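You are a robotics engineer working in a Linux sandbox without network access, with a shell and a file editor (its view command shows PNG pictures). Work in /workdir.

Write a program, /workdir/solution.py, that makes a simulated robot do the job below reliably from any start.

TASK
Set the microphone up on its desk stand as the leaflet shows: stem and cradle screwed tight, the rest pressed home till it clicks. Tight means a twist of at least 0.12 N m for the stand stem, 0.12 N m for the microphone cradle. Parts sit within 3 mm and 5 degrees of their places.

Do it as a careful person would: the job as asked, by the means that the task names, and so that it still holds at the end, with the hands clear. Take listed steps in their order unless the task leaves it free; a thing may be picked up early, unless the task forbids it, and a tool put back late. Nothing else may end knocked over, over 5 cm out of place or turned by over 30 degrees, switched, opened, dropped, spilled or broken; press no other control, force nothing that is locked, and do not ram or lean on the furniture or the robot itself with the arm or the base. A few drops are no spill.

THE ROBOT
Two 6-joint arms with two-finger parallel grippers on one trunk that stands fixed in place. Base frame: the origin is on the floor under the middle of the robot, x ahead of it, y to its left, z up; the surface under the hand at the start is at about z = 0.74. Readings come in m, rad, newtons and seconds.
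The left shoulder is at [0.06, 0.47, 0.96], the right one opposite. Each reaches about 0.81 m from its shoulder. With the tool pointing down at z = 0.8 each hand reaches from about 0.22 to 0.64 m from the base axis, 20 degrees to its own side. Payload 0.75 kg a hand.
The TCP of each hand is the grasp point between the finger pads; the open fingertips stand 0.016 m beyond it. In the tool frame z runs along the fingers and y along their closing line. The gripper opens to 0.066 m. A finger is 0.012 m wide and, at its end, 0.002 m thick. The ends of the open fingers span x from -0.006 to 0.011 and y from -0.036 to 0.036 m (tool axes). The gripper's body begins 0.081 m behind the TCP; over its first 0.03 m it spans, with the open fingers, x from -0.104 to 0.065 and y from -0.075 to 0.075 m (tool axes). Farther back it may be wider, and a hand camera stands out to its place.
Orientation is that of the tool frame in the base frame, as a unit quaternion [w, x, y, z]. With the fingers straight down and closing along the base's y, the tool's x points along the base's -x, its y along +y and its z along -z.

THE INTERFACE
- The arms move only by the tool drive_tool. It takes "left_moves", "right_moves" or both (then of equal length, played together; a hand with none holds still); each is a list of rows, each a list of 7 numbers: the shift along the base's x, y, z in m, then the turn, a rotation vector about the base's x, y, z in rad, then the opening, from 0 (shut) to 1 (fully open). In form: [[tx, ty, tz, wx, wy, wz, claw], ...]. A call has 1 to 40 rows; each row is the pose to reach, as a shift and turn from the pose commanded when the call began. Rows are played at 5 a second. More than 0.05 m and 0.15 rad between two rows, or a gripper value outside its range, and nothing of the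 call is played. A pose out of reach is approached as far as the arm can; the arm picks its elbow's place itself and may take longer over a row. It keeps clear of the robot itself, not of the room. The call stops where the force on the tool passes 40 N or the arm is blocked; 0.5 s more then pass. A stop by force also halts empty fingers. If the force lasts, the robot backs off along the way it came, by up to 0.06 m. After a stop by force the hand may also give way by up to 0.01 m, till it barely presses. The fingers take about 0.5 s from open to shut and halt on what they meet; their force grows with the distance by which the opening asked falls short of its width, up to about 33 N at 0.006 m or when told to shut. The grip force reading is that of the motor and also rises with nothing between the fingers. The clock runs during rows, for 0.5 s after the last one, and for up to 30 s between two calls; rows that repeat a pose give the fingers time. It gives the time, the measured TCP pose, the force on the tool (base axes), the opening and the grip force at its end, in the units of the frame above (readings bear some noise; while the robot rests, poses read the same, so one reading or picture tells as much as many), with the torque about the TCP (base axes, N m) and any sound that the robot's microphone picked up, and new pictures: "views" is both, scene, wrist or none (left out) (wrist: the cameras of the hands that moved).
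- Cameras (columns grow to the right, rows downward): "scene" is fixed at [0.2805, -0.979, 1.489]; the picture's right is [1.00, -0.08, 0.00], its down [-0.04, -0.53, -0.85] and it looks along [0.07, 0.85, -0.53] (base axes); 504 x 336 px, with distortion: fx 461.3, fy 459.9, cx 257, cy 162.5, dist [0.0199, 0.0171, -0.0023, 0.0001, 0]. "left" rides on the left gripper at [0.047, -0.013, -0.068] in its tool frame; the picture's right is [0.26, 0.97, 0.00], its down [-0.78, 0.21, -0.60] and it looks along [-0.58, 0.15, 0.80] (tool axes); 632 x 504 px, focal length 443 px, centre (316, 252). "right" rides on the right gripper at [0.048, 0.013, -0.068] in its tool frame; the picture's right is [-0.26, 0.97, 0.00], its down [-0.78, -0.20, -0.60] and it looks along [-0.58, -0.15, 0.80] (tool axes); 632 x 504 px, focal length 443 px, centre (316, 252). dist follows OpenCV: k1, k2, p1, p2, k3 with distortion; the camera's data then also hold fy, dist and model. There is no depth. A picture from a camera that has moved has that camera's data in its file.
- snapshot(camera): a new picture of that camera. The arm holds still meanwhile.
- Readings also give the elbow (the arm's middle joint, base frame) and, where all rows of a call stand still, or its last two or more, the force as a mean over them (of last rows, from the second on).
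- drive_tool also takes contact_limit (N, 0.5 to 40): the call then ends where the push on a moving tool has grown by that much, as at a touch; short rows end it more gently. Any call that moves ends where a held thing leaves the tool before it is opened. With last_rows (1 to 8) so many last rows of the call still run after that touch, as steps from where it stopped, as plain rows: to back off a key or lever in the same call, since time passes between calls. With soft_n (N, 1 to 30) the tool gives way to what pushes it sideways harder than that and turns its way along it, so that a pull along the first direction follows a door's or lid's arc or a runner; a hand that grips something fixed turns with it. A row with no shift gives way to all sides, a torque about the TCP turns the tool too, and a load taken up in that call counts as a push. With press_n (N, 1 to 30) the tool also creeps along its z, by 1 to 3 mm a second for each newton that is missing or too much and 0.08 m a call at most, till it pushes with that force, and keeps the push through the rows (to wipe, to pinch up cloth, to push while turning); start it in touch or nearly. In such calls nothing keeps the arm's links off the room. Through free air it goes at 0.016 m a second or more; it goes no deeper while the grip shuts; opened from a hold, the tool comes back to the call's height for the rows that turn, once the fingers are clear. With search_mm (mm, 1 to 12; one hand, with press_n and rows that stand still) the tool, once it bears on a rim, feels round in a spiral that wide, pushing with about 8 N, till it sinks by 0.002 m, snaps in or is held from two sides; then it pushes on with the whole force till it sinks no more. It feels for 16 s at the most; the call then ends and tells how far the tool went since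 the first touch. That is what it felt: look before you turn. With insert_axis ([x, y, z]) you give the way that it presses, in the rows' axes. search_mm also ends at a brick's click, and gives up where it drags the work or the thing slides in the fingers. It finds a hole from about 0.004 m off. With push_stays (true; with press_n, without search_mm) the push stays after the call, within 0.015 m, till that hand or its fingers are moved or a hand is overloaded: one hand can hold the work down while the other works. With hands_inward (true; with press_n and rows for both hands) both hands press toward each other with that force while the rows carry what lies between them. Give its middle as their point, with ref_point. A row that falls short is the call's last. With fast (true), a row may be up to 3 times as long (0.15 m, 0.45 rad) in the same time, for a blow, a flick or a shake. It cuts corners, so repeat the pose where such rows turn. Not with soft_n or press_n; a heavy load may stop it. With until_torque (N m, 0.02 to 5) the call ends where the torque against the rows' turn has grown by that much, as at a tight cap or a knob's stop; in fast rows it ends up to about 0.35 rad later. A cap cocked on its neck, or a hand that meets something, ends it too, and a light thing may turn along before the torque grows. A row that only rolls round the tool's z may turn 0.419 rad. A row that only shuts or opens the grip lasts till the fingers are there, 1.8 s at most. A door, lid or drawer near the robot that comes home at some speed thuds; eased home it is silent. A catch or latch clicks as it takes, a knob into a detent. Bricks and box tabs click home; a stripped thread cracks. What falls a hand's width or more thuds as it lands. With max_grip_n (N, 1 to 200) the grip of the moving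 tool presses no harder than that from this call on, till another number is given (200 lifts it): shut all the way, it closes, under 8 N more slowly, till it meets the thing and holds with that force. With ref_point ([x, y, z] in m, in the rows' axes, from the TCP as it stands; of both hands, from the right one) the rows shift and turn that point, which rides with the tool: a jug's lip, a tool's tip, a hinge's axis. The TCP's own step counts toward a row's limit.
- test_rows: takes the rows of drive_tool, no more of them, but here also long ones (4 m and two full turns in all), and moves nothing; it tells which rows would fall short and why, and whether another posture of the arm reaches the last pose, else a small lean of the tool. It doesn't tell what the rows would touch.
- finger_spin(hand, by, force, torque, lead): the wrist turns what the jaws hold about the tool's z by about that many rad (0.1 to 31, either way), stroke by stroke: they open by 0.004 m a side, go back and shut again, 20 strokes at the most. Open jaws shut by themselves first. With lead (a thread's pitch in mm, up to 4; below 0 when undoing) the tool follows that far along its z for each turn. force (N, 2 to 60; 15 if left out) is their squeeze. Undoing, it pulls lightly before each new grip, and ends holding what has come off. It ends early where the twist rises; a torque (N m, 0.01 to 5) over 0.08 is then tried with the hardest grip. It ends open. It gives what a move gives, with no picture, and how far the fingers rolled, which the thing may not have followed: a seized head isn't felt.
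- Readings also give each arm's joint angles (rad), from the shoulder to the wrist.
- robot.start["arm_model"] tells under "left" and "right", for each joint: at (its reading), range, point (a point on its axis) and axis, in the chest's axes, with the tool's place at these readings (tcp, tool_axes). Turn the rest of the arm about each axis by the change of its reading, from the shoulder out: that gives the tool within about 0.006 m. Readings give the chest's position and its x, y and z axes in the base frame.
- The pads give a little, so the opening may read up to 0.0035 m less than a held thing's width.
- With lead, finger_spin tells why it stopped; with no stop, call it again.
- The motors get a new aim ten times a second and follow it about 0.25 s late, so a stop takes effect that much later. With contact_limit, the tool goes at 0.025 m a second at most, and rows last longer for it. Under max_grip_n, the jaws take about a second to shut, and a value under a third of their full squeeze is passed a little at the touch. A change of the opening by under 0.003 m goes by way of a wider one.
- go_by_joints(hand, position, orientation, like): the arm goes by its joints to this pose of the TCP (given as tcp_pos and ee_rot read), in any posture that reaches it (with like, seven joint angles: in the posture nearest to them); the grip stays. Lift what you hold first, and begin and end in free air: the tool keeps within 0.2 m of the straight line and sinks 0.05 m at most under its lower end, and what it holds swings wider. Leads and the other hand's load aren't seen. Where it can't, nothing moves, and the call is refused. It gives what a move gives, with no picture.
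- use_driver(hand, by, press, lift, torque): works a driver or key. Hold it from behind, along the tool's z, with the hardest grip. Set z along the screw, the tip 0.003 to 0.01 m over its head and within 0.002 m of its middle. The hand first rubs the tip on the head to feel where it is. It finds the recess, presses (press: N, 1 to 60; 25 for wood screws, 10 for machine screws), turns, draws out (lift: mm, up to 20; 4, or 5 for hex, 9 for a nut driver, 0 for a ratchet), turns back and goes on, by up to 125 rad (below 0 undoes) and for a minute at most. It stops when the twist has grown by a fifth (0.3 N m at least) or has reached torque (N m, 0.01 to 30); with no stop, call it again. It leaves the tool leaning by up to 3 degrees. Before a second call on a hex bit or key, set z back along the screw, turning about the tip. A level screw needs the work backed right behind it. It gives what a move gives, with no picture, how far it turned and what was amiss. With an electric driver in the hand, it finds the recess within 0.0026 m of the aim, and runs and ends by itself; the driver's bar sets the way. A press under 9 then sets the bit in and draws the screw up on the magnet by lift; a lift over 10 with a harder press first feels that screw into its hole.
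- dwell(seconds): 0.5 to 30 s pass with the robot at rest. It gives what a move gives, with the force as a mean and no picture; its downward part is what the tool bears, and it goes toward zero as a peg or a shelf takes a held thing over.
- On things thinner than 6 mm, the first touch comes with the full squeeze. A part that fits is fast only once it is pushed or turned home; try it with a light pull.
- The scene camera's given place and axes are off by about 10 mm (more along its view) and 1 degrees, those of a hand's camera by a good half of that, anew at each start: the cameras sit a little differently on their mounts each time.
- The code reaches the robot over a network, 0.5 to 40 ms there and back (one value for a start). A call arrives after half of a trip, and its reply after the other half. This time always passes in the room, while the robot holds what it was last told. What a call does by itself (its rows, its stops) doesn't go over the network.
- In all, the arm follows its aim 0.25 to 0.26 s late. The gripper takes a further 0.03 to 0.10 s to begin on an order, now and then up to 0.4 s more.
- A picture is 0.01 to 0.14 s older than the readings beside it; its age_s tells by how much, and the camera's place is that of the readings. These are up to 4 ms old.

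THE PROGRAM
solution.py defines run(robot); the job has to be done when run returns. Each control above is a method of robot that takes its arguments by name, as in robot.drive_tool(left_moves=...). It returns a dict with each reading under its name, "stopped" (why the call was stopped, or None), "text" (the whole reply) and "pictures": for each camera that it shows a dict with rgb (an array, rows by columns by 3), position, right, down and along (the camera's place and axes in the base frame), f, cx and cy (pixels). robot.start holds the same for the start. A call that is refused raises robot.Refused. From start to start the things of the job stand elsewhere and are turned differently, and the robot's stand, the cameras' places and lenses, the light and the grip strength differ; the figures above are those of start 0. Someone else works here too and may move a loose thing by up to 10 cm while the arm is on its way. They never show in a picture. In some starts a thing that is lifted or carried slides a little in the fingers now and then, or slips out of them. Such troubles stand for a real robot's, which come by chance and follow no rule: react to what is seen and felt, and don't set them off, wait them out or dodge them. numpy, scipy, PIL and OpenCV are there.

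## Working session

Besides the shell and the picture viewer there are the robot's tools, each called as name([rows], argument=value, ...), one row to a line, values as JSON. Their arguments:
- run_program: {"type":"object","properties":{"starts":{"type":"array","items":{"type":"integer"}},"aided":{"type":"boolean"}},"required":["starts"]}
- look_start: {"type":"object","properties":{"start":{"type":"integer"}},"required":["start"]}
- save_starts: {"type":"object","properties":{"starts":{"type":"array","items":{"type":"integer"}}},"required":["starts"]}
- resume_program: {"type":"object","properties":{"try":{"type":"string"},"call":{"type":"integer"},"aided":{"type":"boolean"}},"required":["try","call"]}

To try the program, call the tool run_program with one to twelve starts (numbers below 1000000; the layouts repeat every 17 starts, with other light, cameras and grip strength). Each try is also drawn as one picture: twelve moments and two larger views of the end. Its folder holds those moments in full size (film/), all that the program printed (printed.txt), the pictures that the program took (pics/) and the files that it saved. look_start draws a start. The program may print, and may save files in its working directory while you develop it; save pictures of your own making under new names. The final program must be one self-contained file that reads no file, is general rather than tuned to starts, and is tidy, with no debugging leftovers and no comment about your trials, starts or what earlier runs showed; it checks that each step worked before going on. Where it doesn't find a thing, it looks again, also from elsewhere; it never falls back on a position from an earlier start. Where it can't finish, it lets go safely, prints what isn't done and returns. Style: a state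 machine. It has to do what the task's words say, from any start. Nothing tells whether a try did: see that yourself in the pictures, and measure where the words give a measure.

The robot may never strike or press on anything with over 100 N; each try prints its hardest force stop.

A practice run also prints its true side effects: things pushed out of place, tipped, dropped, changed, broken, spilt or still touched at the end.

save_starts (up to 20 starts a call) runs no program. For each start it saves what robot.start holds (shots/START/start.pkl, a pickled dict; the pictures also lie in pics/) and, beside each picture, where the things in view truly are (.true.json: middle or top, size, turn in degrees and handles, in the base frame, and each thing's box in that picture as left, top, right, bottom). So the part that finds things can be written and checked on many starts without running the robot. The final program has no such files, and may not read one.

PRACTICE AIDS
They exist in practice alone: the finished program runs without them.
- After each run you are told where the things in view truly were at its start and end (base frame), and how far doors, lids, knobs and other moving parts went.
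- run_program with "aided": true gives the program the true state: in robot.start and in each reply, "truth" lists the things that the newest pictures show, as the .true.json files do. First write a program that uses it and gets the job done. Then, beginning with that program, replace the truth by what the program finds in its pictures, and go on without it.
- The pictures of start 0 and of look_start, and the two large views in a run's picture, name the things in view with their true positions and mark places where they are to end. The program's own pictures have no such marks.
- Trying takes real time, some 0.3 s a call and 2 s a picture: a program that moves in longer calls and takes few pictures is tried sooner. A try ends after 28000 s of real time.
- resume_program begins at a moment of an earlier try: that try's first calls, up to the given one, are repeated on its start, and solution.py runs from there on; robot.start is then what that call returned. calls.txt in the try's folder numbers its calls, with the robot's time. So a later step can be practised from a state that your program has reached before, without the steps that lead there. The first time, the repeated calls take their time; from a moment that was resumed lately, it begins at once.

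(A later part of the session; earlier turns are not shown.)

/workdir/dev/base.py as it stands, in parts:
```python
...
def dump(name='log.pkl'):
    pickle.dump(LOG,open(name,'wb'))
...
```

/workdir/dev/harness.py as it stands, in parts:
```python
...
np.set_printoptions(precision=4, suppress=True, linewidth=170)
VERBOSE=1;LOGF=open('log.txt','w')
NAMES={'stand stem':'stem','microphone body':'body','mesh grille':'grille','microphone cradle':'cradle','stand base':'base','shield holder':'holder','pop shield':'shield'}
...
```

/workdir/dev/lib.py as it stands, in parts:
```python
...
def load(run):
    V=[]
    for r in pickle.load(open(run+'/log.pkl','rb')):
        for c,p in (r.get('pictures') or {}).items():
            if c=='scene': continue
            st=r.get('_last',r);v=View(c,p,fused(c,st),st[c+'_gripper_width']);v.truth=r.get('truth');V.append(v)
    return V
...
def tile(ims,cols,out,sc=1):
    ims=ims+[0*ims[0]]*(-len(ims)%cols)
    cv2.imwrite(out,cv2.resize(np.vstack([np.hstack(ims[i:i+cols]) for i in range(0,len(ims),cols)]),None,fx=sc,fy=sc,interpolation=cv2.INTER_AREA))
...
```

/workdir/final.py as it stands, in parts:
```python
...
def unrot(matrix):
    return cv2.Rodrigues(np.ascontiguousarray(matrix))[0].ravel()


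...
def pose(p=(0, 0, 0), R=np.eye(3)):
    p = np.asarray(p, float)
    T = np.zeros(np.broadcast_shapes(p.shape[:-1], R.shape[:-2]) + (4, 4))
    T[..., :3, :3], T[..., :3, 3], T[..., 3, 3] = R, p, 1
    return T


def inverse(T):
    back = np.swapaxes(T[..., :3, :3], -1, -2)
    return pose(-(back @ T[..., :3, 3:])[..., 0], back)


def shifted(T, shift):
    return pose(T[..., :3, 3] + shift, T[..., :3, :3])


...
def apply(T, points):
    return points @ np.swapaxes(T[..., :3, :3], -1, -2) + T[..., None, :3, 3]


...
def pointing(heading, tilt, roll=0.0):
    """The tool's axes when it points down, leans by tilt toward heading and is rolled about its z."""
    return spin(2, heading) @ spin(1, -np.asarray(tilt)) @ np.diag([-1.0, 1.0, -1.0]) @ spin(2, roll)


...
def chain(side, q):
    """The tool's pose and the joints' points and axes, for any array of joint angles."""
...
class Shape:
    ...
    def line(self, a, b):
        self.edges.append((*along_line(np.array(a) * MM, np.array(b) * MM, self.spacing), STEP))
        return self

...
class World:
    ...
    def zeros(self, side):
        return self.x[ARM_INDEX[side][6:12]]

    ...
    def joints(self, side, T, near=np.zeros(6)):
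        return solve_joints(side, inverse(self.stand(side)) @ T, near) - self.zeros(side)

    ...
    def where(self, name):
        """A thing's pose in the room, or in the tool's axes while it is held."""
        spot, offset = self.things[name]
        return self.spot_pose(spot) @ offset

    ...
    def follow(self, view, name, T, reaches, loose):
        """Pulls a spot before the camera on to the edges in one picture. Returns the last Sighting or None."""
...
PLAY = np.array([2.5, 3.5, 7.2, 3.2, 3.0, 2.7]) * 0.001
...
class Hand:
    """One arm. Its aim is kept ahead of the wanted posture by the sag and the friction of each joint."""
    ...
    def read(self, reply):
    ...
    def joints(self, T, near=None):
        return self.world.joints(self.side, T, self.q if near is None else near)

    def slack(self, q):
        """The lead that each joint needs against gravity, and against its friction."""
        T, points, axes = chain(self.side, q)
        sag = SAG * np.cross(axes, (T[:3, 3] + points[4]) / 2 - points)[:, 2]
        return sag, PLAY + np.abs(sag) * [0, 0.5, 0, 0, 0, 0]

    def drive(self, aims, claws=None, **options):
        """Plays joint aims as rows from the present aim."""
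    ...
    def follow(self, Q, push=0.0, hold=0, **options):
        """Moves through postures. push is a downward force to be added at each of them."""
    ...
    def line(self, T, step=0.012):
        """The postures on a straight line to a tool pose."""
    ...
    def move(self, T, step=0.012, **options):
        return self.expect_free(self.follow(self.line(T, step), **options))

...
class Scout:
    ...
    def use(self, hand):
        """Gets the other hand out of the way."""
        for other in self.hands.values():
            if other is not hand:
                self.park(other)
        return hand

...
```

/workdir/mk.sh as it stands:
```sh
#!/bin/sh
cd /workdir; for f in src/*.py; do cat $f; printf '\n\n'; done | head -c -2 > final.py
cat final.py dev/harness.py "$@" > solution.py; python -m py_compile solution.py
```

View /workdir/m1.png

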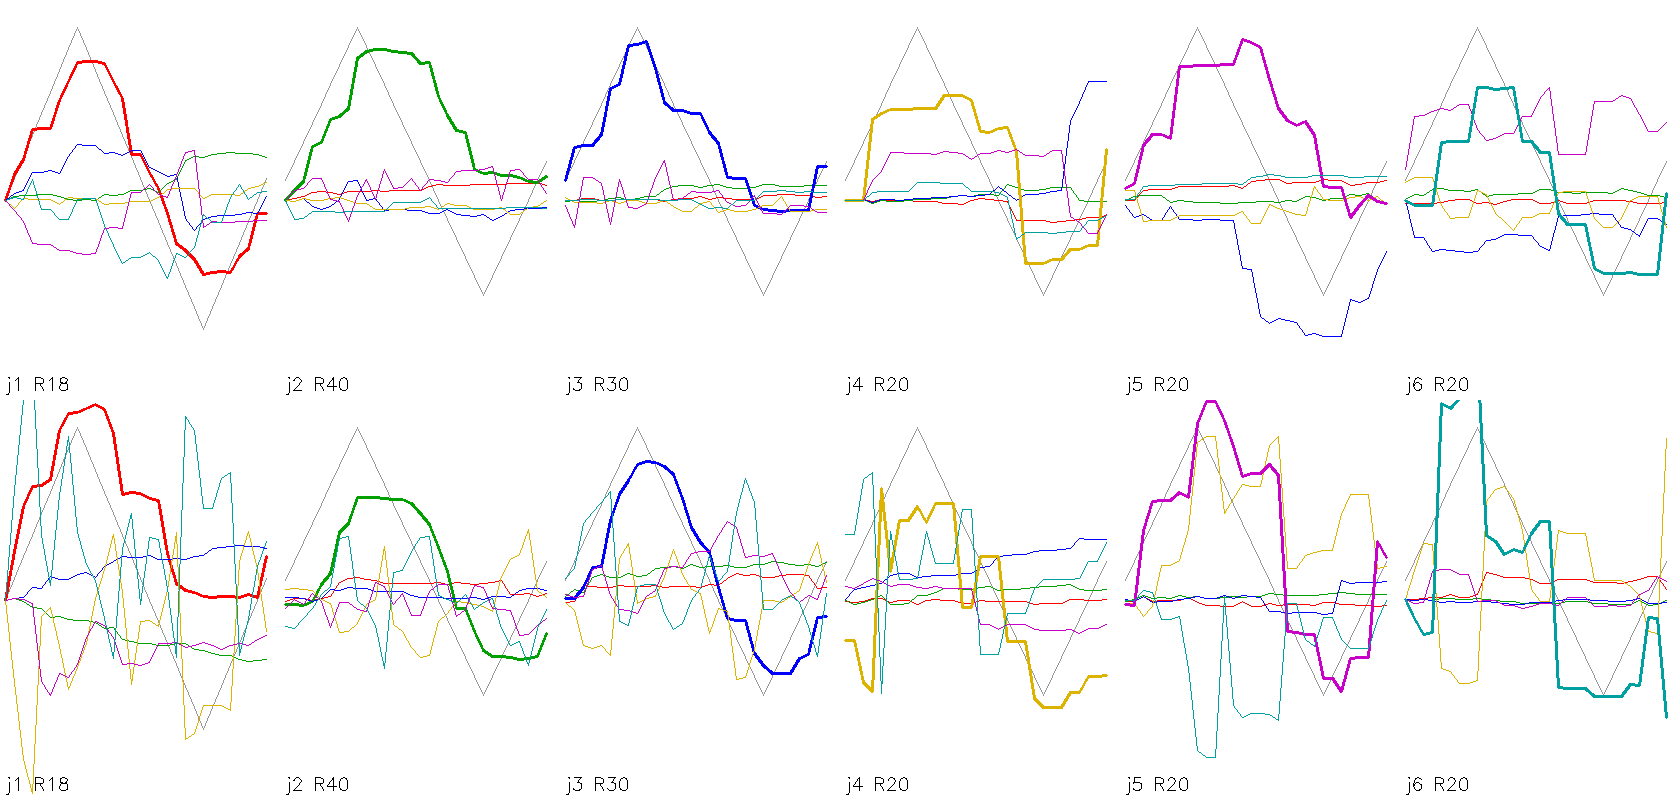

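```bash
cd /workdir && export OMP_NUM_THREADS=1 OPENBLAS_NUM_THREADS=1; cat > dev/h5.py <<'EOF'
exec(open('/workdir/dev/lib.py').read())
D=pickle.load(open('/workdir/runs/031_start11/D.pkl','rb'))
np.set_printoptions(precision=1)
for b in (5,11,4):
    B=D[30*b:30*b+30];A=np.array([d[2] for d in B]);Q=np.array([d[3] for d in B]);TA=chain('right',A)[0];TQ=chain('right',Q)[0]
    for i in range(30):
        print(b,i,'cmd',(TA[i,:3,3]-TA[0,:3,3])*1e3,unrot(TA[i,:3,:3]@TA[0,:3,:3].T)*1e3,'got',(TQ[i,:3,3]-TQ[0,:3,3])*1e3,unrot(TQ[i,:3,:3]@TQ[0,:3,:3].T)*1e3,'q',B[i][6],B[i][4],B[i][5]*10)
EOF
python dev/h5.py
```

```text
5 0 cmd [0. 0. 0.] [0. 0. 0.] got [0. 0. 0.] [0. 0. 0.] q [0.859, 0.487, 0.0, 1.004, 0.009, 1.663, 0.059] [-1.4 -0.9 -0.9] [ 1.1 -1.7 -0.2]
5 1 cmd [0. 0. 0.] [-0.  0. -2.] got [-0.3 -0.2  1. ] [-1.2  1.7  0.5] q [0.859, 0.487, 0.0, 1.0, 0.009, 1.669, 0.058] [-5.  -4.9 -2.8] [ 0.6 -1.8 -0.3]
5 2 cmd [0. 0. 0.] [-0.  0. -4.] got [-0.3 -0.3  1. ] [-1.2  1.7  0.5] q [0.859, 0.487, 0.0, 1.0, 0.009, 1.669, 0.058] [-3.2 -2.6 -2.3] [ 0.3 -1.  -0.3]
5 3 cmd [0. 0. 0.] [-0.   0.1 -6. ] got [-0.2 -0.1  1.1] [-0.9  1.5  0.5] q [0.859, 0.487, 0.0, 0.998, 0.009, 1.669, 0.058] [-3.  -2.8 -2.4] [-0.1 -0.9 -0.6]
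5 4 cmd [0. 0. 0.] [-0.   0.1 -8. ] got [ 0.2 -0.5  1. ] [-3.3 -0.4 -6.2] q [0.859, 0.487, 0.0, 0.998, 0.005, 1.669, 0.065] [-0.5 -1.2 -1. ] [ 1.5  0.  -0.2]
5 5 cmd [0. 0. 0.] [ -0.    0.1 -10. ] got [ 0.3 -0.5  1.1] [-3.8 -1.7 -6.1] q [0.859, 0.487, 0.0, 0.998, 0.005, 1.669, 0.065] [0.5 0.9 0.6] [ 1.3 -0.4  0.2]
5 6 cmd [0. 0. 0.] [ -0.    0.1 -12. ] got [ 0.2 -0.6  1.2] [-4.1 -1.4 -6.1] q [0.859, 0.487, 0.0, 0.998, 0.005, 1.67, 0.065] [-4.5 -5.6 -2.9] [ 2.2 -0.5  0.1]
5 7 cmd [0. 0. 0.] [ -0.    0.1 -14. ] got [ 0.2 -0.6  1.2] [-4.  -1.5 -6.1] q [0.859, 0.487, 0.0, 0.998, 0.005, 1.67, 0.065] [-4.1 -5.8 -3.4] [ 2.1 -1.3  0.1]
5 8 cmd [0. 0. 0.] [ -0.    0.1 -16. ] got [0.3 0.  1.1] [ -0.5  -0.9 -11.8] q [0.859, 0.487, 0.0, 0.998, 0.007, 1.667, 0.07] [2.8 3.9 2.5] [-2.2  0.8  0.3]
5 9 cmd [0. 0. 0.] [ -0.    0.1 -14. ] got [ 0.3 -0.   1.1] [ -0.2  -1.7 -11.8] q [0.859, 0.487, 0.0, 1.0, 0.007, 1.667, 0.07] [4.7 5.3 3.5] [-2.3  0.5  0.2]
5 10 cmd [0. 0. 0.] [ -0.    0.1 -12. ] got [ 0.6 -0.4  1. ] [ -1.9  -2.8 -12. ] q [0.859, 0.487, 0.0, 1.0, 0.005, 1.667, 0.07] [0.8 0.3 0. ] [ 1.3 -0.2  0.2]
5 11 cmd [0. 0. 0.] [ -0.    0.1 -10. ] got [ 0.5 -0.5  0.8] [ -3.2  -2.8 -11.9] q [0.859, 0.487, 0.0, 1.0, 0.005, 1.667, 0.07] [-1.2 -0.7 -1.6] [ 2.3 -0.4  0.1]
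5 12 cmd [0. 0. 0.] [-0.   0.1 -8. ] got [ 0.6 -0.6  0.8] [ -3.8  -3.5 -11.8] q [0.859, 0.487, 0.0, 1.0, 0.003, 1.667, 0.07] [-1.4 -2.5 -2.4] [ 1.6 -0.3 -0.2]
5 13 cmd [0. 0. 0.] [-0.   0.1 -6. ] got [ 0.2 -0.7  0.9] [-4.2 -1.3 -6.1] q [0.859, 0.487, 0.0, 1.0, 0.005, 1.669, 0.065] [-0.4 -1.1 -2. ] [ 0.9 -2.2 -0.3]
5 14 cmd [0. 0. 0.] [-0.  0. -4.] got [ 0.2 -0.7  0.9] [-4.2 -1.3 -6.1] q [0.859, 0.487, 0.0, 1.0, 0.005, 1.669, 0.065] [-1.2 -0.2 -1.5] [ 1.1 -1.7 -0.2]
5 15 cmd [0. 0. 0.] [-0.  0. -2.] got [ 0.1 -0.9  1. ] [-4.8 -0.1 -5.3] q [0.859, 0.487, 0.0, 0.998, 0.005, 1.67, 0.063] [-5.5 -6.9 -3.4] [ 0.9 -1.9 -0.6]
5 16 cmd [0. 0. 0.] [0. 0. 0.] got [ 0.  -1.   1.1] [-5.3  0.3 -5.3] q [0.859, 0.487, 0.0, 0.998, 0.005, 1.672, 0.063] [-5.4 -6.3 -2.2] [-0.1 -0.9 -0.4]
5 17 cmd [0. 0. 0.] [ 0. -0.  2.] got [ 0.1 -0.   0.2] [-1.  -0.4  1.5] q [0.859, 0.487, 0.0, 1.002, 0.007, 1.665, 0.058] [4.6 5.3 3. ] [-1.7  0.6 -0.4]
5 18 cmd [0. 0. 0.] [ 0. -0.  4.] got [ 0.2 -0.1  0.2] [-1.  -0.4  2.3] q [0.859, 0.487, 0.0, 1.002, 0.007, 1.665, 0.056] [1.8 1.6 0.6] [-0.5 -0.9 -0.2]
5 19 cmd [0. 0. 0.] [ 0.  -0.1  6. ] got [ 0.2 -0.1  0.2] [-1.  -0.3  2.4] q [0.859, 0.487, 0.0, 1.002, 0.007, 1.665, 0.056] [0.8 1.7 0.9] [-0.4 -0.8 -0.2]
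5 20 cmd [0. 0. 0.] [ 0.  -0.1  8. ] got [ 0.2 -0.1  0.1] [-1.1 -0.3  2.4] q [0.859, 0.487, 0.0, 1.002, 0.007, 1.665, 0.056] [1.3 2.6 1.5] [ 0.  -0.8  0. ]
5 21 cmd [0. 0. 0.] [ 0.  -0.1 10. ] got [-0.2 -1.2  0.1] [-7.1  1.3  7.1] q [0.859, 0.487, 0.0, 1.002, 0.005, 1.67, 0.052] [-3.9 -4.6 -3.3] [ 1.8 -0.7 -0.2]
5 22 cmd [0. 0. 0.] [ 0.  -0.1 12. ] got [-0.1 -1.3  0.1] [-7.6  0.5  7.6] q [0.859, 0.487, 0.0, 1.002, 0.003, 1.67, 0.051] [-5.1 -5.3 -3.1] [ 1.9 -1.1 -0.1]
5 23 cmd [0. 0. 0.] [ 0.  -0.1 10. ] got [-0.1 -1.3  0.2] [-7.6  0.5  7.6] q [0.859, 0.487, 0.0, 1.002, 0.003, 1.67, 0.051] [-3.3 -3.7 -4.1] [ 2.2 -0.4 -0.1]
5 24 cmd [0. 0. 0.] [ 0.  -0.1  8. ] got [-0.1 -1.1  0.4] [-6.7  1.   7.5] q [0.859, 0.487, 0.0, 1.0, 0.005, 1.67, 0.051] [-1.7 -3.1 -2.2] [ 0.3 -1.2  0. ]
5 25 cmd [0. 0. 0.] [ 0.  -0.1  6. ] got [-0.3 -0.8  0.5] [-5.   2.   7.6] q [0.859, 0.487, 0.0, 1.0, 0.007, 1.67, 0.051] [ 0.  -0.1  0.2] [-1.4  0.1 -0.3]
5 26 cmd [0. 0. 0.] [ 0. -0.  4.] got [-0.  -0.5  0.8] [-2.8  0.6  7.5] q [0.859, 0.487, 0.0, 1.0, 0.007, 1.669, 0.051] [3.6 3.6 2.6] [-2.2  0.6 -0.2]
5 27 cmd [0. 0. 0.] [ 0. -0.  2.] got [-0.  -0.5  0.4] [-2.6  0.5  7.5] q [0.859, 0.487, 0.0, 1.002, 0.007, 1.667, 0.051] [5.2 5.1 4. ] [-2.1  0.8  0.3]
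5 28 cmd [0. 0. 0.] [0. 0. 0.] got [-0.  -0.5  0.4] [-2.6  0.5  7.5] q [0.859, 0.487, 0.0, 1.002, 0.007, 1.667, 0.051] [-2.7 -2.9 -3.1] [ 0.6 -1.4  0.3]
5 29 cmd [0. 0. 0.] [-0.  0. -2.] got [ 0.4 -1.   0.7] [-4.9 -1.9 -1.1] q [0.859, 0.487, 0.0, 1.002, 0.003, 1.669, 0.059] [-5.1 -5.3 -3.8] [ 2.2 -0.6  0.2]
11 0 cmd [0. 0. 0.] [0. 0. 0.] got [0. 0. 0.] [0. 0. 0.] q [0.89, -0.08, 0.0, 1.855, -0.148, 0.473, 0.187] [1.5 1.6 0. ] [-1.5  1.1 -0.1]
11 1 cmd [0. 0. 0.] [ 1.1  1.2 -1.2] got [-0.2  0.2  0. ] [1.2 0.9 0.6] q [0.89, -0.08, 0.0, 1.855, -0.145, 0.473, 0.185] [-0.5  0.3  0.5] [-1.8  0.5  0.1]
11 2 cmd [0. 0. 0.] [ 2.2  2.3 -2.4] got [-0.4  0.4 -0.1] [1.7 2.4 1.2] q [0.89, -0.08, 0.0, 1.855, -0.143, 0.473, 0.183] [-1.1 -1.9 -1.7] [ 1.4 -1.9  0.8]
11 3 cmd [0. 0. 0.] [ 3.3  3.5 -3.7] got [-0.6  0.  -0.5] [-0.6  4.2  0.7] q [0.89, -0.08, 0.0, 1.855, -0.143, 0.476, 0.183] [-2.  -2.  -2.2] [ 1.6 -1.4  0.3]
11 4 cmd [0. 0. 0.] [ 4.4  4.6 -4.9] got [ 0.3 -0.6 -0.3] [  4.4   7.9 -11.6] q [0.89, -0.08, 0.0, 1.855, -0.155, 0.476, 0.208] [0.6 1.1 0.9] [-1.2  2.   0. ]
11 5 cmd [0. 0. 0.] [ 5.5  5.8 -6.1] got [ 0.2 -0.5 -0.4] [  3.8   7.4 -10.9] q [0.89, -0.08, 0.0, 1.855, -0.155, 0.476, 0.208] [1.4 0.9 1.4] [-1.2  2.  -0.3]
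11 6 cmd [0. 0. 0.] [ 6.5  6.9 -7.3] got [ 0.4 -0.7 -0.2] [  4.2   6.6 -11.5] q [0.89, -0.08, 0.0, 1.855, -0.157, 0.476, 0.208] [1.3 0.6 1.8] [-0.9  1.9 -0.7]
11 7 cmd [0. 0. 0.] [ 7.6  8.1 -8.5] got [ 0.4 -0.7 -0.2] [  4.2   6.6 -11.5] q [0.89, -0.08, 0.0, 1.855, -0.157, 0.476, 0.208] [ 0.5 -0.6  1.7] [-1.1  1.6 -0.8]
11 8 cmd [0. 0. 0.] [ 8.7  9.2 -9.7] got [ 0.5 -0.2  0.2] [  9.2   8.  -13.9] q [0.89, -0.08, 0.0, 1.855, -0.157, 0.473, 0.213] [1.9 1.3 1.6] [-1.4  2.  -0.2]
11 9 cmd [0. 0. 0.] [ 7.6  8.1 -8.5] got [-1.7  1.5 -0.1] [10.2 11.5 -3.5] q [0.892, -0.08, 0.0, 1.855, -0.138, 0.473, 0.194] [-1.1 -1.1 -1.3] [ 1.  -1.8  0.2]
11 10 cmd [0. 0. 0.] [ 6.5  6.9 -7.3] got [-1.7  1.5 -0. ] [10.7 12.  -3.5] q [0.892, -0.08, 0.0, 1.855, -0.136, 0.473, 0.194] [-1.4 -0.7 -2.4] [ 1.1 -1.6  0.2]
11 11 cmd [0. 0. 0.] [ 5.5  5.8 -6.1] got [-1.6  1.5  0.2] [10.7 10.9 -3. ] q [0.892, -0.08, 0.0, 1.855, -0.136, 0.473, 0.192] [-1.8 -2.7 -1.6] [ 1.9 -0.2 -0.3]
11 12 cmd [0. 0. 0.] [ 4.4  4.6 -4.9] got [-1.5  1.4  0.2] [10.3 10.2 -3. ] q [0.892, -0.08, 0.0, 1.855, -0.138, 0.473, 0.192] [-1.2 -1.3 -0.9] [ 1.6 -0.1 -0.2]
11 13 cmd [0. 0. 0.] [ 3.3  3.5 -3.7] got [-1.2  1.2  0.4] [ 8.5  7.2 -2.2] q [0.892, -0.08, 0.0, 1.855, -0.141, 0.473, 0.192] [-0.3 -1.9 -0.2] [ 1.8 -0.4 -0.2]
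11 14 cmd [0. 0. 0.] [ 2.2  2.3 -2.4] got [-0.8  0.8  0.4] [ 5.4  3.8 -2.3] q [0.892, -0.08, 0.0, 1.855, -0.147, 0.473, 0.194] [ 1.3  0.5 -0.5] [ 1.4 -0.2  0.1]
11 15 cmd [0. 0. 0.] [ 1.1  1.2 -1.2] got [-0.5  0.6  0.4] [ 5.2  3.9 -3.4] q [0.892, -0.08, 0.0, 1.855, -0.148, 0.473, 0.195] [ 0.3  1.2 -1.1] [ 1.2 -0.6  0.1]
11 16 cmd [0. 0. 0.] [0. 0. 0.] got [-0.5  0.6  0.4] [ 5.2  3.9 -3.4] q [0.892, -0.08, 0.0, 1.855, -0.148, 0.473, 0.195] [ 1.3  0.3 -0.6] [ 1.1 -0.9  0.2]
11 17 cmd [0. 0. 0.] [-1.1 -1.2  1.2] got [-1.2  1.1  0.2] [ 0.3 -0.4  6.3] q [0.892, -0.08, 0.0, 1.855, -0.141, 0.473, 0.178] [0.1 2.6 1.2] [-0.2 -0.5  0.1]
11 18 cmd [0. 0. 0.] [-2.2 -2.3  2.4] got [-1.3  1.  -0. ] [-0.8  0.1  6.3] q [0.892, -0.08, 0.0, 1.855, -0.141, 0.473, 0.178] [-1.   0.8 -0.4] [ 0.1 -0.1  0.1]
11 19 cmd [0. 0. 0.] [-3.3 -3.5  3.7] got [-1.3  1.  -0. ] [-0.8  0.1  6.3] q [0.892, -0.08, 0.0, 1.855, -0.141, 0.473, 0.178] [ 0.2  1.9 -0.1] [-0.4 -0.6  0.2]
11 20 cmd [0. 0. 0.] [-4.4 -4.6  4.9] got [-1.3  1.  -0.1] [-0.9  0.2  6.3] q [0.892, -0.08, 0.0, 1.855, -0.141, 0.473, 0.178] [0.7 1.2 0.4] [-0.4 -1.  -0.1]
11 21 cmd [0. 0. 0.] [-5.5 -5.8  6.1] got [-0.8  0.7  0.3] [-3.3 -4.8  7.7] q [0.892, -0.08, 0.0, 1.855, -0.147, 0.473, 0.176] [-1.1 -2.  -1.7] [ 2.  -0.9  0.4]
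11 22 cmd [0. 0. 0.] [-6.5 -6.9  7.3] got [-0.8  0.7  0.3] [-3.3 -4.8  7.7] q [0.892, -0.08, 0.0, 1.855, -0.147, 0.473, 0.176] [-0.9 -1.2 -1. ] [ 1.6 -0.6  0.2]
11 23 cmd [0. 0. 0.] [-5.5 -5.8  6.1] got [-0.8  0.7  0.3] [-3.2 -4.9  7.7] q [0.892, -0.08, 0.0, 1.855, -0.147, 0.473, 0.176] [-0.8 -0.7 -0.9] [ 1.3 -0.8  0.2]
11 24 cmd [0. 0. 0.] [-4.4 -4.6  4.9] got [-0.7  0.7  0.3] [-3.3 -4.9  7.6] q [0.892, -0.08, 0.0, 1.855, -0.147, 0.473, 0.176] [ 0.5  0.5 -0.6] [ 0.9 -1.1  0.2]
11 25 cmd [0. 0. 0.] [-3.3 -3.5  3.7] got [-0.8  0.7  0.3] [-3.  -4.6  7.1] q [0.892, -0.08, 0.0, 1.855, -0.147, 0.473, 0.178] [1.2 0.1 0.1] [ 1.4 -0.3  0.2]
11 26 cmd [0. 0. 0.] [-2.2 -2.3  2.4] got [-0.8  0.6 -0.1] [-5.1 -4.4  7.5] q [0.892, -0.08, 0.0, 1.855, -0.148, 0.473, 0.178] [ 1.7  1.2 -0.7] [ 1.7 -0.3  0.3]
11 27 cmd [0. 0. 0.] [-1.1 -1.2  1.2] got [-0.7  0.5  0.4] [-3.  -3.6  4. ] q [0.892, -0.08, 0.0, 1.855, -0.152, 0.475, 0.185] [-0.6 -1.3 -1.1] [ 2.  -0.6  0.2]
11 28 cmd [0. 0. 0.] [0. 0. 0.] got [-0.7  0.3  0. ] [-4.6 -2.8  3.9] q [0.892, -0.08, 0.0, 1.855, -0.152, 0.476, 0.185] [-0.8 -1.  -1.4] [ 1.5 -1.9  0.2]
11 29 cmd [0. 0. 0.] [ 1.1  1.2 -1.2] got [-1.6  1.1 -0.4] [2.4 6.8 5. ] q [0.89, -0.08, 0.0, 1.855, -0.131, 0.475, 0.175] [0.  1.8 0.4] [-2.1  0.8 -0.1]
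4 0 cmd [0. 0. 0.] [0. 0. 0.] got [0. 0. 0.] [0. 0. 0.] q [0.857, 0.487, 0.0, 1.009, 0.009, 1.662, 0.056] [-2.4 -2.7 -2.3] [ 1.1 -1.9  0.3]
4 1 cmd [-0.3 -0.3 -0. ] [-1.5  1.3  0. ] got [0.1 0.1 0.2] [ 0.2 -0.2  0. ] q [0.857, 0.487, 0.0, 1.007, 0.009, 1.662, 0.056] [3.9 4.9 1.9] [-1.5  0.   0.2]
4 2 cmd [-0.5 -0.6 -0. ] [-3.   2.6  0. ] got [-0.4 -0.6  0. ] [-5.2  0.2 -0.5] q [0.859, 0.487, 0.0, 1.007, 0.005, 1.665, 0.058] [-3.1 -3.8 -3.8] [ 1.9 -0.7  0.1]
4 3 cmd [-0.8 -0.9 -0. ] [-4.5  3.9  0. ] got [-0.5 -0.7  0.2] [-5.5  0.6 -0.5] q [0.859, 0.487, 0.0, 1.007, 0.005, 1.667, 0.058] [2.4 3.4 0.7] [0.4 0.2 0.4]
4 4 cmd [-1.  -1.2 -0. ] [-6.1  5.2  0.1] got [-0.5 -0.7  0.2] [-5.5  0.6 -0.5] q [0.859, 0.487, 0.0, 1.007, 0.005, 1.667, 0.058] [3.4 2.4 0.8] [1.3 0.4 0.4]
4 5 cmd [-1.3 -1.5 -0. ] [-7.6  6.5  0.1] got [-0.6 -0.8  0.1] [-5.8  0.8 -0.5] q [0.859, 0.487, 0.0, 1.009, 0.005, 1.667, 0.058] [1.8 2.9 0.3] [0.9 0.2 0.2]
4 6 cmd [-1.6 -1.8 -0. ] [-9.1  7.8  0.1] got [-1.6 -1.6  0.5] [-10.3   5.4  -0.3] q [0.859, 0.487, 0.0, 1.007, 0.005, 1.674, 0.058] [-4.2 -5.5 -3.9] [ 1.1 -1.8 -0.4]
4 7 cmd [-1.8 -2.1 -0. ] [-10.6   9.1   0.1] got [-1.6 -1.6  0.5] [-10.2   5.3  -0.3] q [0.859, 0.487, 0.0, 1.007, 0.005, 1.674, 0.058] [-1.4 -3.5 -2.4] [ 0.3 -1.5  0.2]
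4 8 cmd [-2.1 -2.4  0. ] [-12.1  10.4   0.1] got [-1.6 -1.6  0.6] [-10.2   5.3  -0.3] q [0.859, 0.487, 0.0, 1.007, 0.005, 1.674, 0.058] [3.7 3.8 1.4] [-0.6 -0.2  0.1]
4 9 cmd [-1.8 -2.1 -0. ] [-10.6   9.1   0.1] got [-1.7 -1.6  0.6] [-10.2   5.3  -0.3] q [0.859, 0.487, 0.0, 1.007, 0.005, 1.674, 0.058] [2.4 2.3 1.6] [-0.6 -0.5 -0.2]
4 10 cmd [-1.6 -1.8 -0. ] [-9.1  7.8  0.1] got [-1.7 -1.6  0.6] [-10.2   5.3  -0.3] q [0.859, 0.487, 0.0, 1.007, 0.005, 1.674, 0.058] [1.6 2.4 0.5] [-1.  -0.5  0. ]
4 11 cmd [-1.3 -1.5 -0. ] [-7.6  6.5  0.1] got [-1.7 -1.6  0.6] [-10.1   5.3  -0.3] q [0.859, 0.487, 0.0, 1.007, 0.005, 1.674, 0.058] [-3.5 -3.9 -3.8] [ 0.5 -1.8 -0.1]
4 12 cmd [-1.  -1.2 -0. ] [-6.1  5.2  0.1] got [-1.7 -1.6  0.7] [-10.    5.2  -0.2] q [0.859, 0.487, 0.0, 1.007, 0.005, 1.674, 0.058] [-3.6 -3.6 -3.3] [ 0.8 -1.8 -0.2]
4 13 cmd [-0.8 -0.9 -0. ] [-4.5  3.9  0. ] got [-1.4 -1.4  2.1] [-8.2  4.1 -0.3] q [0.859, 0.487, 0.0, 1.002, 0.005, 1.677, 0.058] [-3.3 -3.2 -2. ] [ 0.2  0.6 -0.2]
4 14 cmd [-0.5 -0.6 -0. ] [-3.   2.6  0. ] got [-1.4 -1.2  2.1] [-8.5  2.8 -0.6] q [0.859, 0.487, 0.0, 1.002, 0.005, 1.677, 0.059] [-3.3 -4.6 -2.7] [0.2 1.3 0.3]
4 15 cmd [-0.3 -0.3 -0. ] [-1.5  1.3  0. ] got [-0.9 -0.5  3.6] [-4.5 -0.6 -0.5] q [0.859, 0.487, 0.0, 0.997, 0.005, 1.676, 0.059] [-1.8 -1.8 -0.7] [-1.5  0.9 -0.2]
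4 16 cmd [0. 0. 0.] [0. 0. 0.] got [-0.7  0.4  3.7] [-0.2 -1.8 -0.4] q [0.859, 0.487, 0.0, 0.997, 0.007, 1.674, 0.059] [-1.8 -2.7 -1.1] [-0.4 -0.6  0. ]
4 17 cmd [0.3 0.3 0. ] [ 1.5 -1.3 -0. ] got [-0.3  0.7  3.6] [ 1.5 -3.9 -0.5] q [0.859, 0.487, 0.0, 0.997, 0.007, 1.67, 0.059] [ 0.4 -0.8  0.8] [-0.9  1.9 -0.1]
4 18 cmd [0.5 0.6 0. ] [ 3.  -2.6 -0. ] got [0.1 0.8 3.5] [ 2.2 -4.7 -0.7] q [0.859, 0.487, 0.0, 0.997, 0.005, 1.669, 0.059] [-2.4 -1.8  0.5] [-1.1  1.7  0.2]
4 19 cmd [0.8 0.9 0. ] [ 4.5 -3.9 -0. ] got [0.2 0.9 3.7] [ 2.7 -5.7 -0.6] q [0.859, 0.487, 0.0, 0.997, 0.005, 1.669, 0.059] [-5.1 -6.2 -3.4] [1.5 0.3 0.3]
4 20 cmd [1.  1.2 0. ] [ 6.1 -5.2 -0.1] got [0.3 1.  3.8] [ 2.9 -5.9 -0.7] q [0.859, 0.487, 0.0, 0.995, 0.005, 1.669, 0.059] [-4.5 -6.4 -2.6] [ 1.1  0.  -0.2]
4 21 cmd [1.3 1.5 0. ] [ 7.6 -6.5 -0.1] got [0.  1.6 3.8] [ 5.9 -4.6 -0.5] q [0.859, 0.487, 0.0, 0.995, 0.009, 1.667, 0.059] [-4.7 -4.8 -1.5] [-2.1  0.9  0. ]
4 22 cmd [1.6 1.8 0. ] [ 9.1 -7.8 -0.1] got [0.9 2.4 4. ] [ 9.5 -9.5 -0.5] q [0.859, 0.487, 0.0, 0.995, 0.007, 1.662, 0.059] [1.8 2.2 1.8] [-1.3  1.6  0. ]
4 23 cmd [1.3 1.5 0. ] [ 7.6 -6.5 -0.1] got [0.9 2.3 4. ] [ 9.4 -9.5 -0.5] q [0.859, 0.487, 0.0, 0.995, 0.007, 1.662, 0.059] [2.2 1.7 1.1] [-0.8  1.8  0.2]
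4 24 cmd [1.  1.2 0. ] [ 6.1 -5.2 -0.1] got [0.9 2.3 4. ] [ 9.4 -9.5 -0.5] q [0.859, 0.487, 0.0, 0.995, 0.007, 1.662, 0.059] [2.1 1.4 1.4] [-0.8  1.9  0.1]
4 25 cmd [0.8 0.9 0. ] [ 4.5 -3.9 -0. ] got [1.  2.2 2.6] [ 8.7 -8.4 -0.7] q [0.859, 0.487, 0.0, 0.998, 0.007, 1.658, 0.059] [5.5 6.3 3.7] [-1.1  1.9  0. ]
4 26 cmd [0.5 0.6 0. ] [ 3.  -2.6 -0. ] got [0.9 2.1 2.7] [ 8.1 -7.9 -0.7] q [0.859, 0.487, 0.0, 0.998, 0.007, 1.66, 0.059] [-0.6 -0.1  0.4] [ 0.9 -1.5  0.2]
4 27 cmd [0.3 0.3 0. ] [ 1.5 -1.3 -0. ] got [0.7 1.9 2.5] [ 6.6 -7.2 -0.6] q [0.859, 0.487, 0.0, 0.998, 0.007, 1.66, 0.059] [-0.3  0.2  0. ] [ 0.6 -1.6 -0.3]
4 28 cmd [0. 0. 0.] [0. 0. 0.] got [0.3 1.6 2. ] [ 5.6 -5.7 -0.6] q [0.859, 0.487, 0.0, 1.002, 0.007, 1.66, 0.059] [5.1 5.9 2.4] [-1.1 -0.2 -0.2]
4 29 cmd [-0.3 -0.3 -0. ] [-1.5  1.3  0. ] got [0.2 1.3 1.5] [ 4.  -5.4 -0.5] q [0.859, 0.487, 0.0, 1.004, 0.007, 1.66, 0.059] [5.  4.6 0.7] [ 0.4 -1.3  0.3]
```

```bash
cd /workdir && cat > dev/x3.py <<'EOF'
def MAIN(job,spy):
    D=[];side='right';y=-.1
    h=job.hands[side];job.scout.use(h)
    g=h.joints(pose((.38,y,1.03),pointing(-8*y,0)),np.zeros(6))
    for part in np.array_split(np.linspace(h.q,g,50),2): h.follow(part)
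    for j,st in ((5,.0015),(3,.0015),(0,.0004),(2,.0004),(-1,0)):
        c=0
        for s in ([1]*25+[-1]*25)*2 if st else [0]*20:
            row=[0.]*6+[1.]
            if st: row[j]=s*st
            c+=s*st
            r=spy.drive_tool(right_moves=[row]);h.read(r)
            D.append((j,c,h.q.copy(),h.force.copy(),np.array(r[side+'_wrist_torque'])))
    pickle.dump(D,open('D.pkl','wb'))
EOF
./mk.sh dev/x3.py
cat > dev/h6.py <<'EOF'
exec(open('/workdir/dev/lib.py').read())
D=pickle.load(open(sys.argv[1]+'/D.pkl','rb'))
cols=[(0,0,255),(0,160,0),(255,0,0),(0,180,220),(200,0,200),(160,160,0)];ims=[]
for b in range(5):
    B=D[100*b:100*b+100];Q=np.array([d[2] for d in B]);T=chain('right',Q)[0];n=len(B)
    C=np.array([np.r_[(t[:3,3]-T[0,:3,3])*4,unrot(t[:3,:3]@T[0,:3,:3].T)] for t in T])*1e3
    for M in ((Q-Q[0])*1e3,C):
        im=np.full((220,820,3),255,np.uint8)
        f=lambda v:np.c_[np.arange(n)*8+5,130-v*3].astype(np.int32)
        for v in (-20,-10,0,10,20,30): cv2.line(im,(0,130-3*v),(820,130-3*v),(225,)*3)
        cv2.polylines(im,[f(np.array([d[1] for d in B])*(4e3 if B[0][0]<3 else 1e3))],False,(150,)*3,1)
        for k in range(6): cv2.polylines(im,[f(M[:,k])],False,cols[k],1)
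        ims.append(im)
tile(ims,2,'/workdir/m1.png')
EOF
```

```text
(no output)
```

run_program(starts=[11])

```text
start 11: the program ran to its end; ended at 331 s after 423 calls; force stops 0; side effects: none; picture: runs/032_start11/film.png
truly, at the start (base frame, m): stand stem middle [0.336, -0.196, 0.78], turned 71.0 degrees; microphone cradle middle [0.588, -0.213, 0.763], turned -63.0 degrees; microphone body middle [0.444, -0.204, 0.799], turned -64.0 degrees; mesh grille middle [0.575, 0.025, 0.766], turned -119.0 degrees; pop shield middle [0.447, 0.076, 0.869], turned -7.0 degrees; shield holder middle [0.447, 0.076, 0.752], turned -7.0 degrees; new valve middle [0.45, 0.22, 0.791], turned -90.0 degrees; stand base middle [0.44, -0.078, 0.758], turned -90.0 degrees; valve holder middle [0.45, 0.22, 0.751], turned -90.0 degrees; milky valve middle [0.456, 0.369, 0.828], turned -90.0 degrees; preamp gain knob middle [0.413, 0.331, 0.764], turned to -140.0 degrees (shut -140.0, open 140.0); valve guard middle [0.456, 0.395, 0.859], turned -90.0 degrees; cassette album middle [0.435, -0.435, 0.774], turned -22.0 degrees; valve middle [0.456, 0.421, 0.828], turned -90.0 degrees
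truly, at the end (base frame, m): stand stem middle [0.336, -0.196, 0.78], turned 71.0 degrees; microphone cradle middle [0.588, -0.213, 0.763], turned -63.0 degrees; microphone body middle [0.444, -0.204, 0.799], turned -64.0 degrees; mesh grille middle [0.575, 0.025, 0.766], turned -119.0 degrees; pop shield middle [0.447, 0.076, 0.869], turned -7.0 degrees; stand base middle [0.44, -0.078, 0.758], turned -90.0 degrees; valve guard middle [0.456, 0.395, 0.859], turned -90.0 degrees; shield holder middle [0.447, 0.076, 0.752], turned -7.0 degrees; milky valve middle [0.456, 0.369, 0.828], turned -90.0 degrees; new valve middle [0.45, 0.22, 0.791], turned -90.0 degrees; preamp gain knob middle [0.413, 0.331, 0.764], turned to -140.0 degrees (shut -140.0, open 140.0); valve preamp middle [0.48, 0.395, 0.817], turned -90.0 degrees; valve holder middle [0.45, 0.22, 0.751], turned -90.0 degrees; leaflet middle [0.768, -0.063, 0.873], turned -89.0 degrees
truly, parts that move: preamp gain knob turns from -140 (shut) to 140 (open) degrees: -140 at the start, -140 to -140 on the way, -140 at the end
423 calls, cpu 1 ['not put on', 'not put on', 'not put on', 'not put on', 'not put on']
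```

```bash
cd /workdir && export OMP_NUM_THREADS=1 OPENBLAS_NUM_THREADS=1; python dev/h6.py runs/032_start11
```

```text
(no output)
```

View /workdir/m1.png

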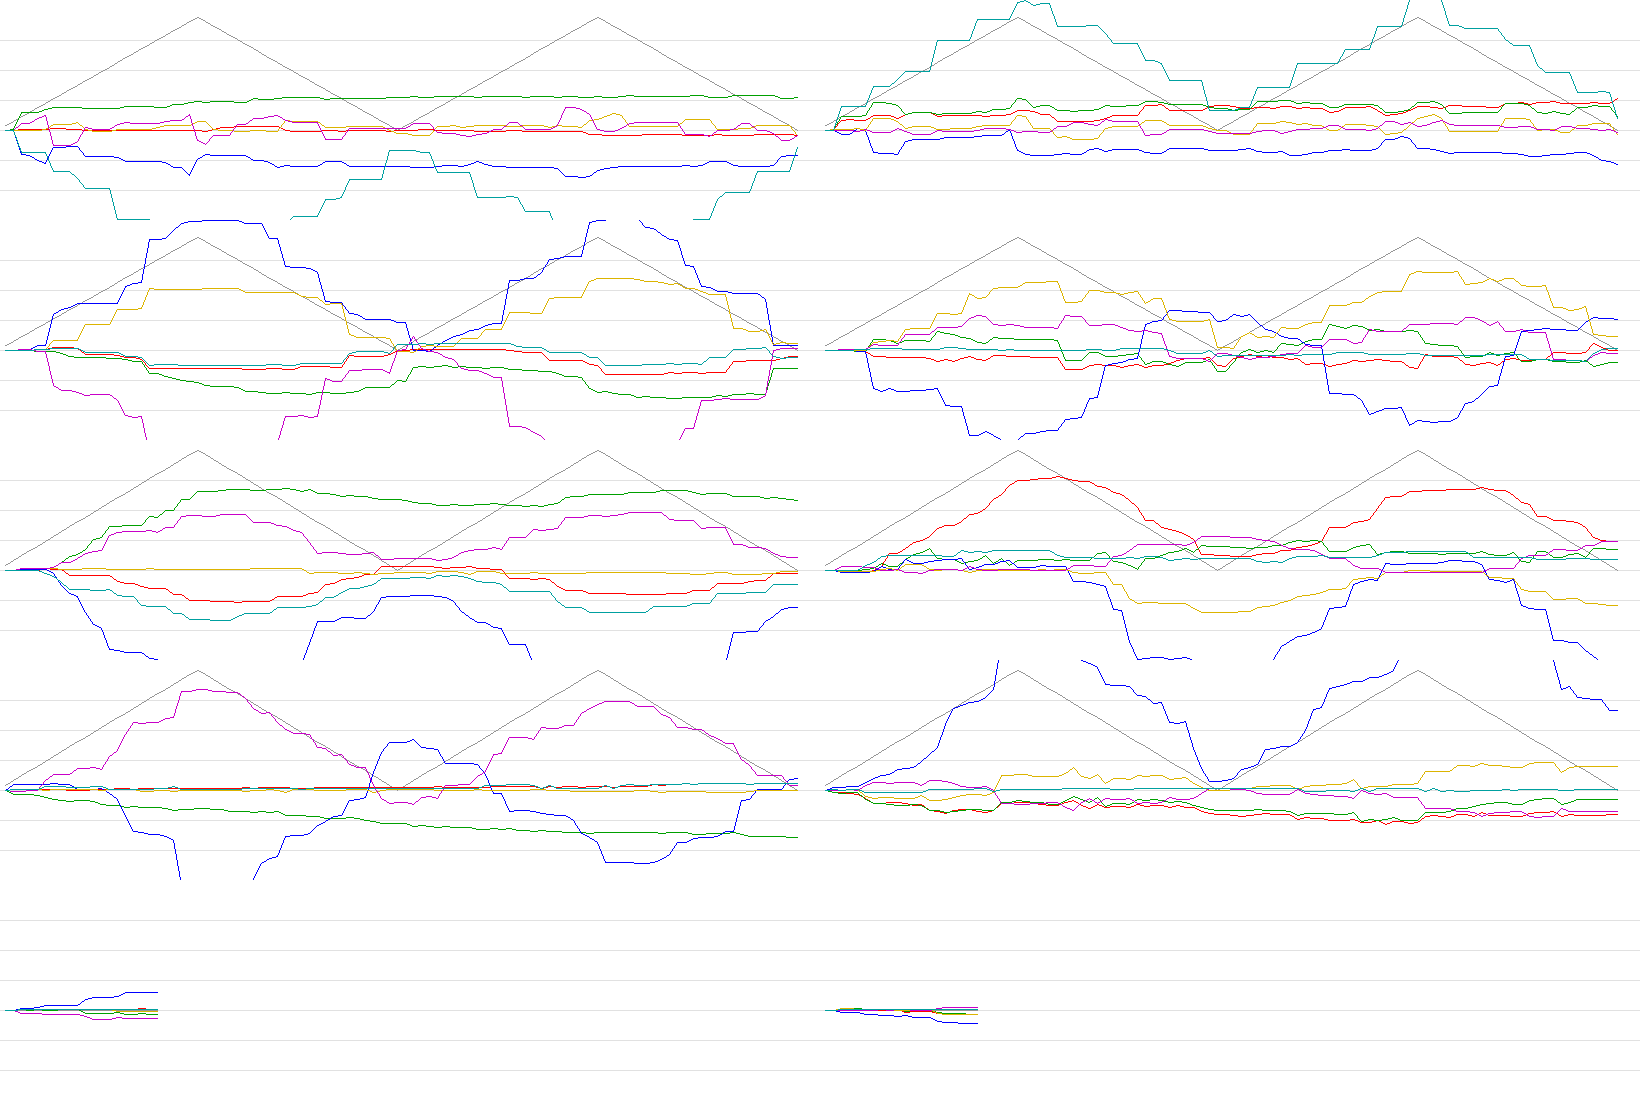

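```bash
cd /workdir && cat > dev/x4.py <<'EOF'
def follow2(self,Q,push=0.0,hold=0,**options):
    P=self.cfg
    start,last,aims,way=self.q,self.q.copy(),[],np.zeros(6)
    for q in Q:
        sag,_=self.slack(q);play=P['play']+np.abs(sag)*[0,.5,0,0,0,0]
        moved=np.abs(q-last)>P['noticed']
        way,last=np.where(moved,np.sign(q-last),way),np.where(moved,q,last)
        aims.append(q+sag+play*way)
    reply=self.drive(aims+aims[-1:]*P['hold'],**options)
    moved=(self.q-start)*way>P['moved']
    self.lead+=moved*P['gain']*(sag+play*way-self.lead)
    self.lead=np.clip(self.lead,sag-play-P['clip'],sag+play+P['clip'])
    return reply
def MAIN(job,spy):
    D=[];side='right';y=-.1;rng=np.random.default_rng(0)
    h=job.hands[side];job.scout.use(h)
    Hand.follow=follow2
    m=.001;A=np.array
    C=[dict(play=PLAY,noticed=1e-4,moved=.004,gain=1,clip=.003,hold=0),
       dict(play=A([2.3,3.5,4.5,1,1,1])*m,noticed=A([.7,1.5,1.5,1,1,1])*m,moved=.004,gain=.4,clip=.008,hold=0),
       dict(play=A([2.3,3.5,6,2,2,2])*m,noticed=A([.7,1.5,1.5,2,2,2])*m,moved=.002,gain=.4,clip=.008,hold=1),
       dict(play=A([2.3,2,4,2,2,2])*m,noticed=A([.7,2,2,2,2,2])*m,moved=.002,gain=.25,clip=.008,hold=0)]
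    for tilt,z,x in ((0,1.0,.38),(.6,1.03,.44)):
      for ci,c in enumerate(C):
        h.cfg=c
        T0=pose((x,y,z),pointing(-8*y,tilt))
        g=h.joints(shifted(T0,.05*Z))
        for part in np.array_split(np.linspace(h.q,g,24),2): h.follow(part)
        for rep in range(14):
            T=shifted(T0,rng.normal(size=3)*.005)
            def go(kind,T,step):
                h.move(T,step);f=inverse(T)[:3,:3]@(-.04*Z)
                D.append((tilt,ci,kind,(apply(h.tool,f[None])-apply(T,f[None]))[0]))
            go('far',shifted(T,.03*Z),.012);go('down',shifted(T,.01*Z),.004)
            go('fix1',shifted(T,.01*Z),.004);go('fix2',shifted(T,.01*Z+rng.normal(size=3)*.001),.004);go('in',shifted(T,.002*Z),.002)
    for tilt in (0,.6):
      for ci in range(len(C)):
        print(tilt,ci,*['%s %.2f/%.2f'%(k,*(lambda E:(np.sqrt((E[:,:2]**2).sum(1).mean()),np.sqrt((E[:,2]**2).mean())))(np.array([d[3] for d in D if d[:3]==(tilt,ci,k)])*1e3)) for k in ('far','down','fix1','fix2','in')])
    pickle.dump(D,open('D.pkl','wb'))
EOF
sed -i 's/^VERBOSE=1/VERBOSE=0/' dev/harness.py; ./mk.sh dev/x4.py
```

```text
(no output)
```

run_program(starts=[11])

```text
start 11: the program ran to its end; ended at 703 s after 577 calls; force stops 0; side effects: none; picture: runs/033_start11/film.png
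truly, at the start (base frame, m): stand stem middle [0.336, -0.196, 0.78], turned 71.0 degrees; microphone cradle middle [0.588, -0.213, 0.763], turned -63.0 degrees; microphone body middle [0.444, -0.204, 0.799], turned -64.0 degrees; mesh grille middle [0.575, 0.025, 0.766], turned -119.0 degrees; pop shield middle [0.447, 0.076, 0.869], turned -7.0 degrees; shield holder middle [0.447, 0.076, 0.752], turned -7.0 degrees; new valve middle [0.45, 0.22, 0.791], turned -90.0 degrees; stand base middle [0.44, -0.078, 0.758], turned -90.0 degrees; valve holder middle [0.45, 0.22, 0.751], turned -90.0 degrees; milky valve middle [0.456, 0.369, 0.828], turned -90.0 degrees; preamp gain knob middle [0.413, 0.331, 0.764], turned to -140.0 degrees (shut -140.0, open 140.0); valve guard middle [0.456, 0.395, 0.859], turned -90.0 degrees; cassette album middle [0.435, -0.435, 0.774], turned -22.0 degrees; valve middle [0.456, 0.421, 0.828], turned -90.0 degrees
truly, at the end (base frame, m): stand stem middle [0.336, -0.196, 0.78], turned 71.0 degrees; microphone cradle middle [0.588, -0.213, 0.763], turned -63.0 degrees; microphone body middle [0.444, -0.204, 0.799], turned -64.0 degrees; mesh grille middle [0.575, 0.025, 0.766], turned -119.0 degrees; pop shield middle [0.447, 0.076, 0.869], turned -7.0 degrees; stand base middle [0.44, -0.078, 0.758], turned -90.0 degrees; valve guard middle [0.456, 0.395, 0.859], turned -90.0 degrees; thumb nut middle [0.456, 0.327, 0.892], turned -90.0 degrees; shield holder middle [0.447, 0.076, 0.752], turned -7.0 degrees; valve middle [0.456, 0.421, 0.828], turned -90.0 degrees; milky valve middle [0.456, 0.369, 0.828], turned -90.0 degrees; leaflet middle [0.768, -0.063, 0.873], turned -89.0 degrees; new valve middle [0.45, 0.22, 0.791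], turned -90.0 degrees; preamp gain knob middle [0.413, 0.331, 0.764], turned to -140.0 degrees (shut -140.0, open 140.0); valve preamp middle [0.48, 0.395, 0.817], turned -90.0 degrees; valve holder middle [0.45, 0.22, 0.751], turned -90.0 degrees
truly, parts that move: preamp gain knob turns from -140 (shut) to 140 (open) degrees: -140 at the start, -140 to -140 on the way, -140 at the end
0 0 far 1.30/1.46 down 1.23/1.93 fix1 1.15/2.09 fix2 1.28/1.09 in 1.20/1.72
0 1 far 1.34/1.84 down 1.31/2.09 fix1 1.16/1.56 fix2 1.25/1.02 in 1.50/1.40
0 2 far 1.31/1.78 down 1.70/1.47 fix1 1.07/1.62 fix2 1.02/1.27 in 1.48/1.66
0 3 far 1.39/1.26 down 1.22/2.03 fix1 1.29/1.80 fix2 1.31/1.03 in 1.57/0.97
0.6 0 far 1.46/1.29 down 1.47/1.29 fix1 1.38/1.65 fix2 1.14/1.66 in 1.13/1.10
0.6 1 far 1.57/1.01 down 1.42/1.29 fix1 0.91/1.24 fix2 1.27/0.89 in 1.59/1.17
0.6 2 far 1.32/1.30 down 1.30/1.98 fix1 1.10/1.27 fix2 1.25/1.37 in 1.31/1.30
0.6 3 far 1.74/1.14 down 1.34/1.40 fix1 1.09/1.13 fix2 1.28/1.33 in 1.42/1.44
577 calls, cpu 2 ['not put on', 'not put on', 'not put on', 'not put on', 'not put on']
```

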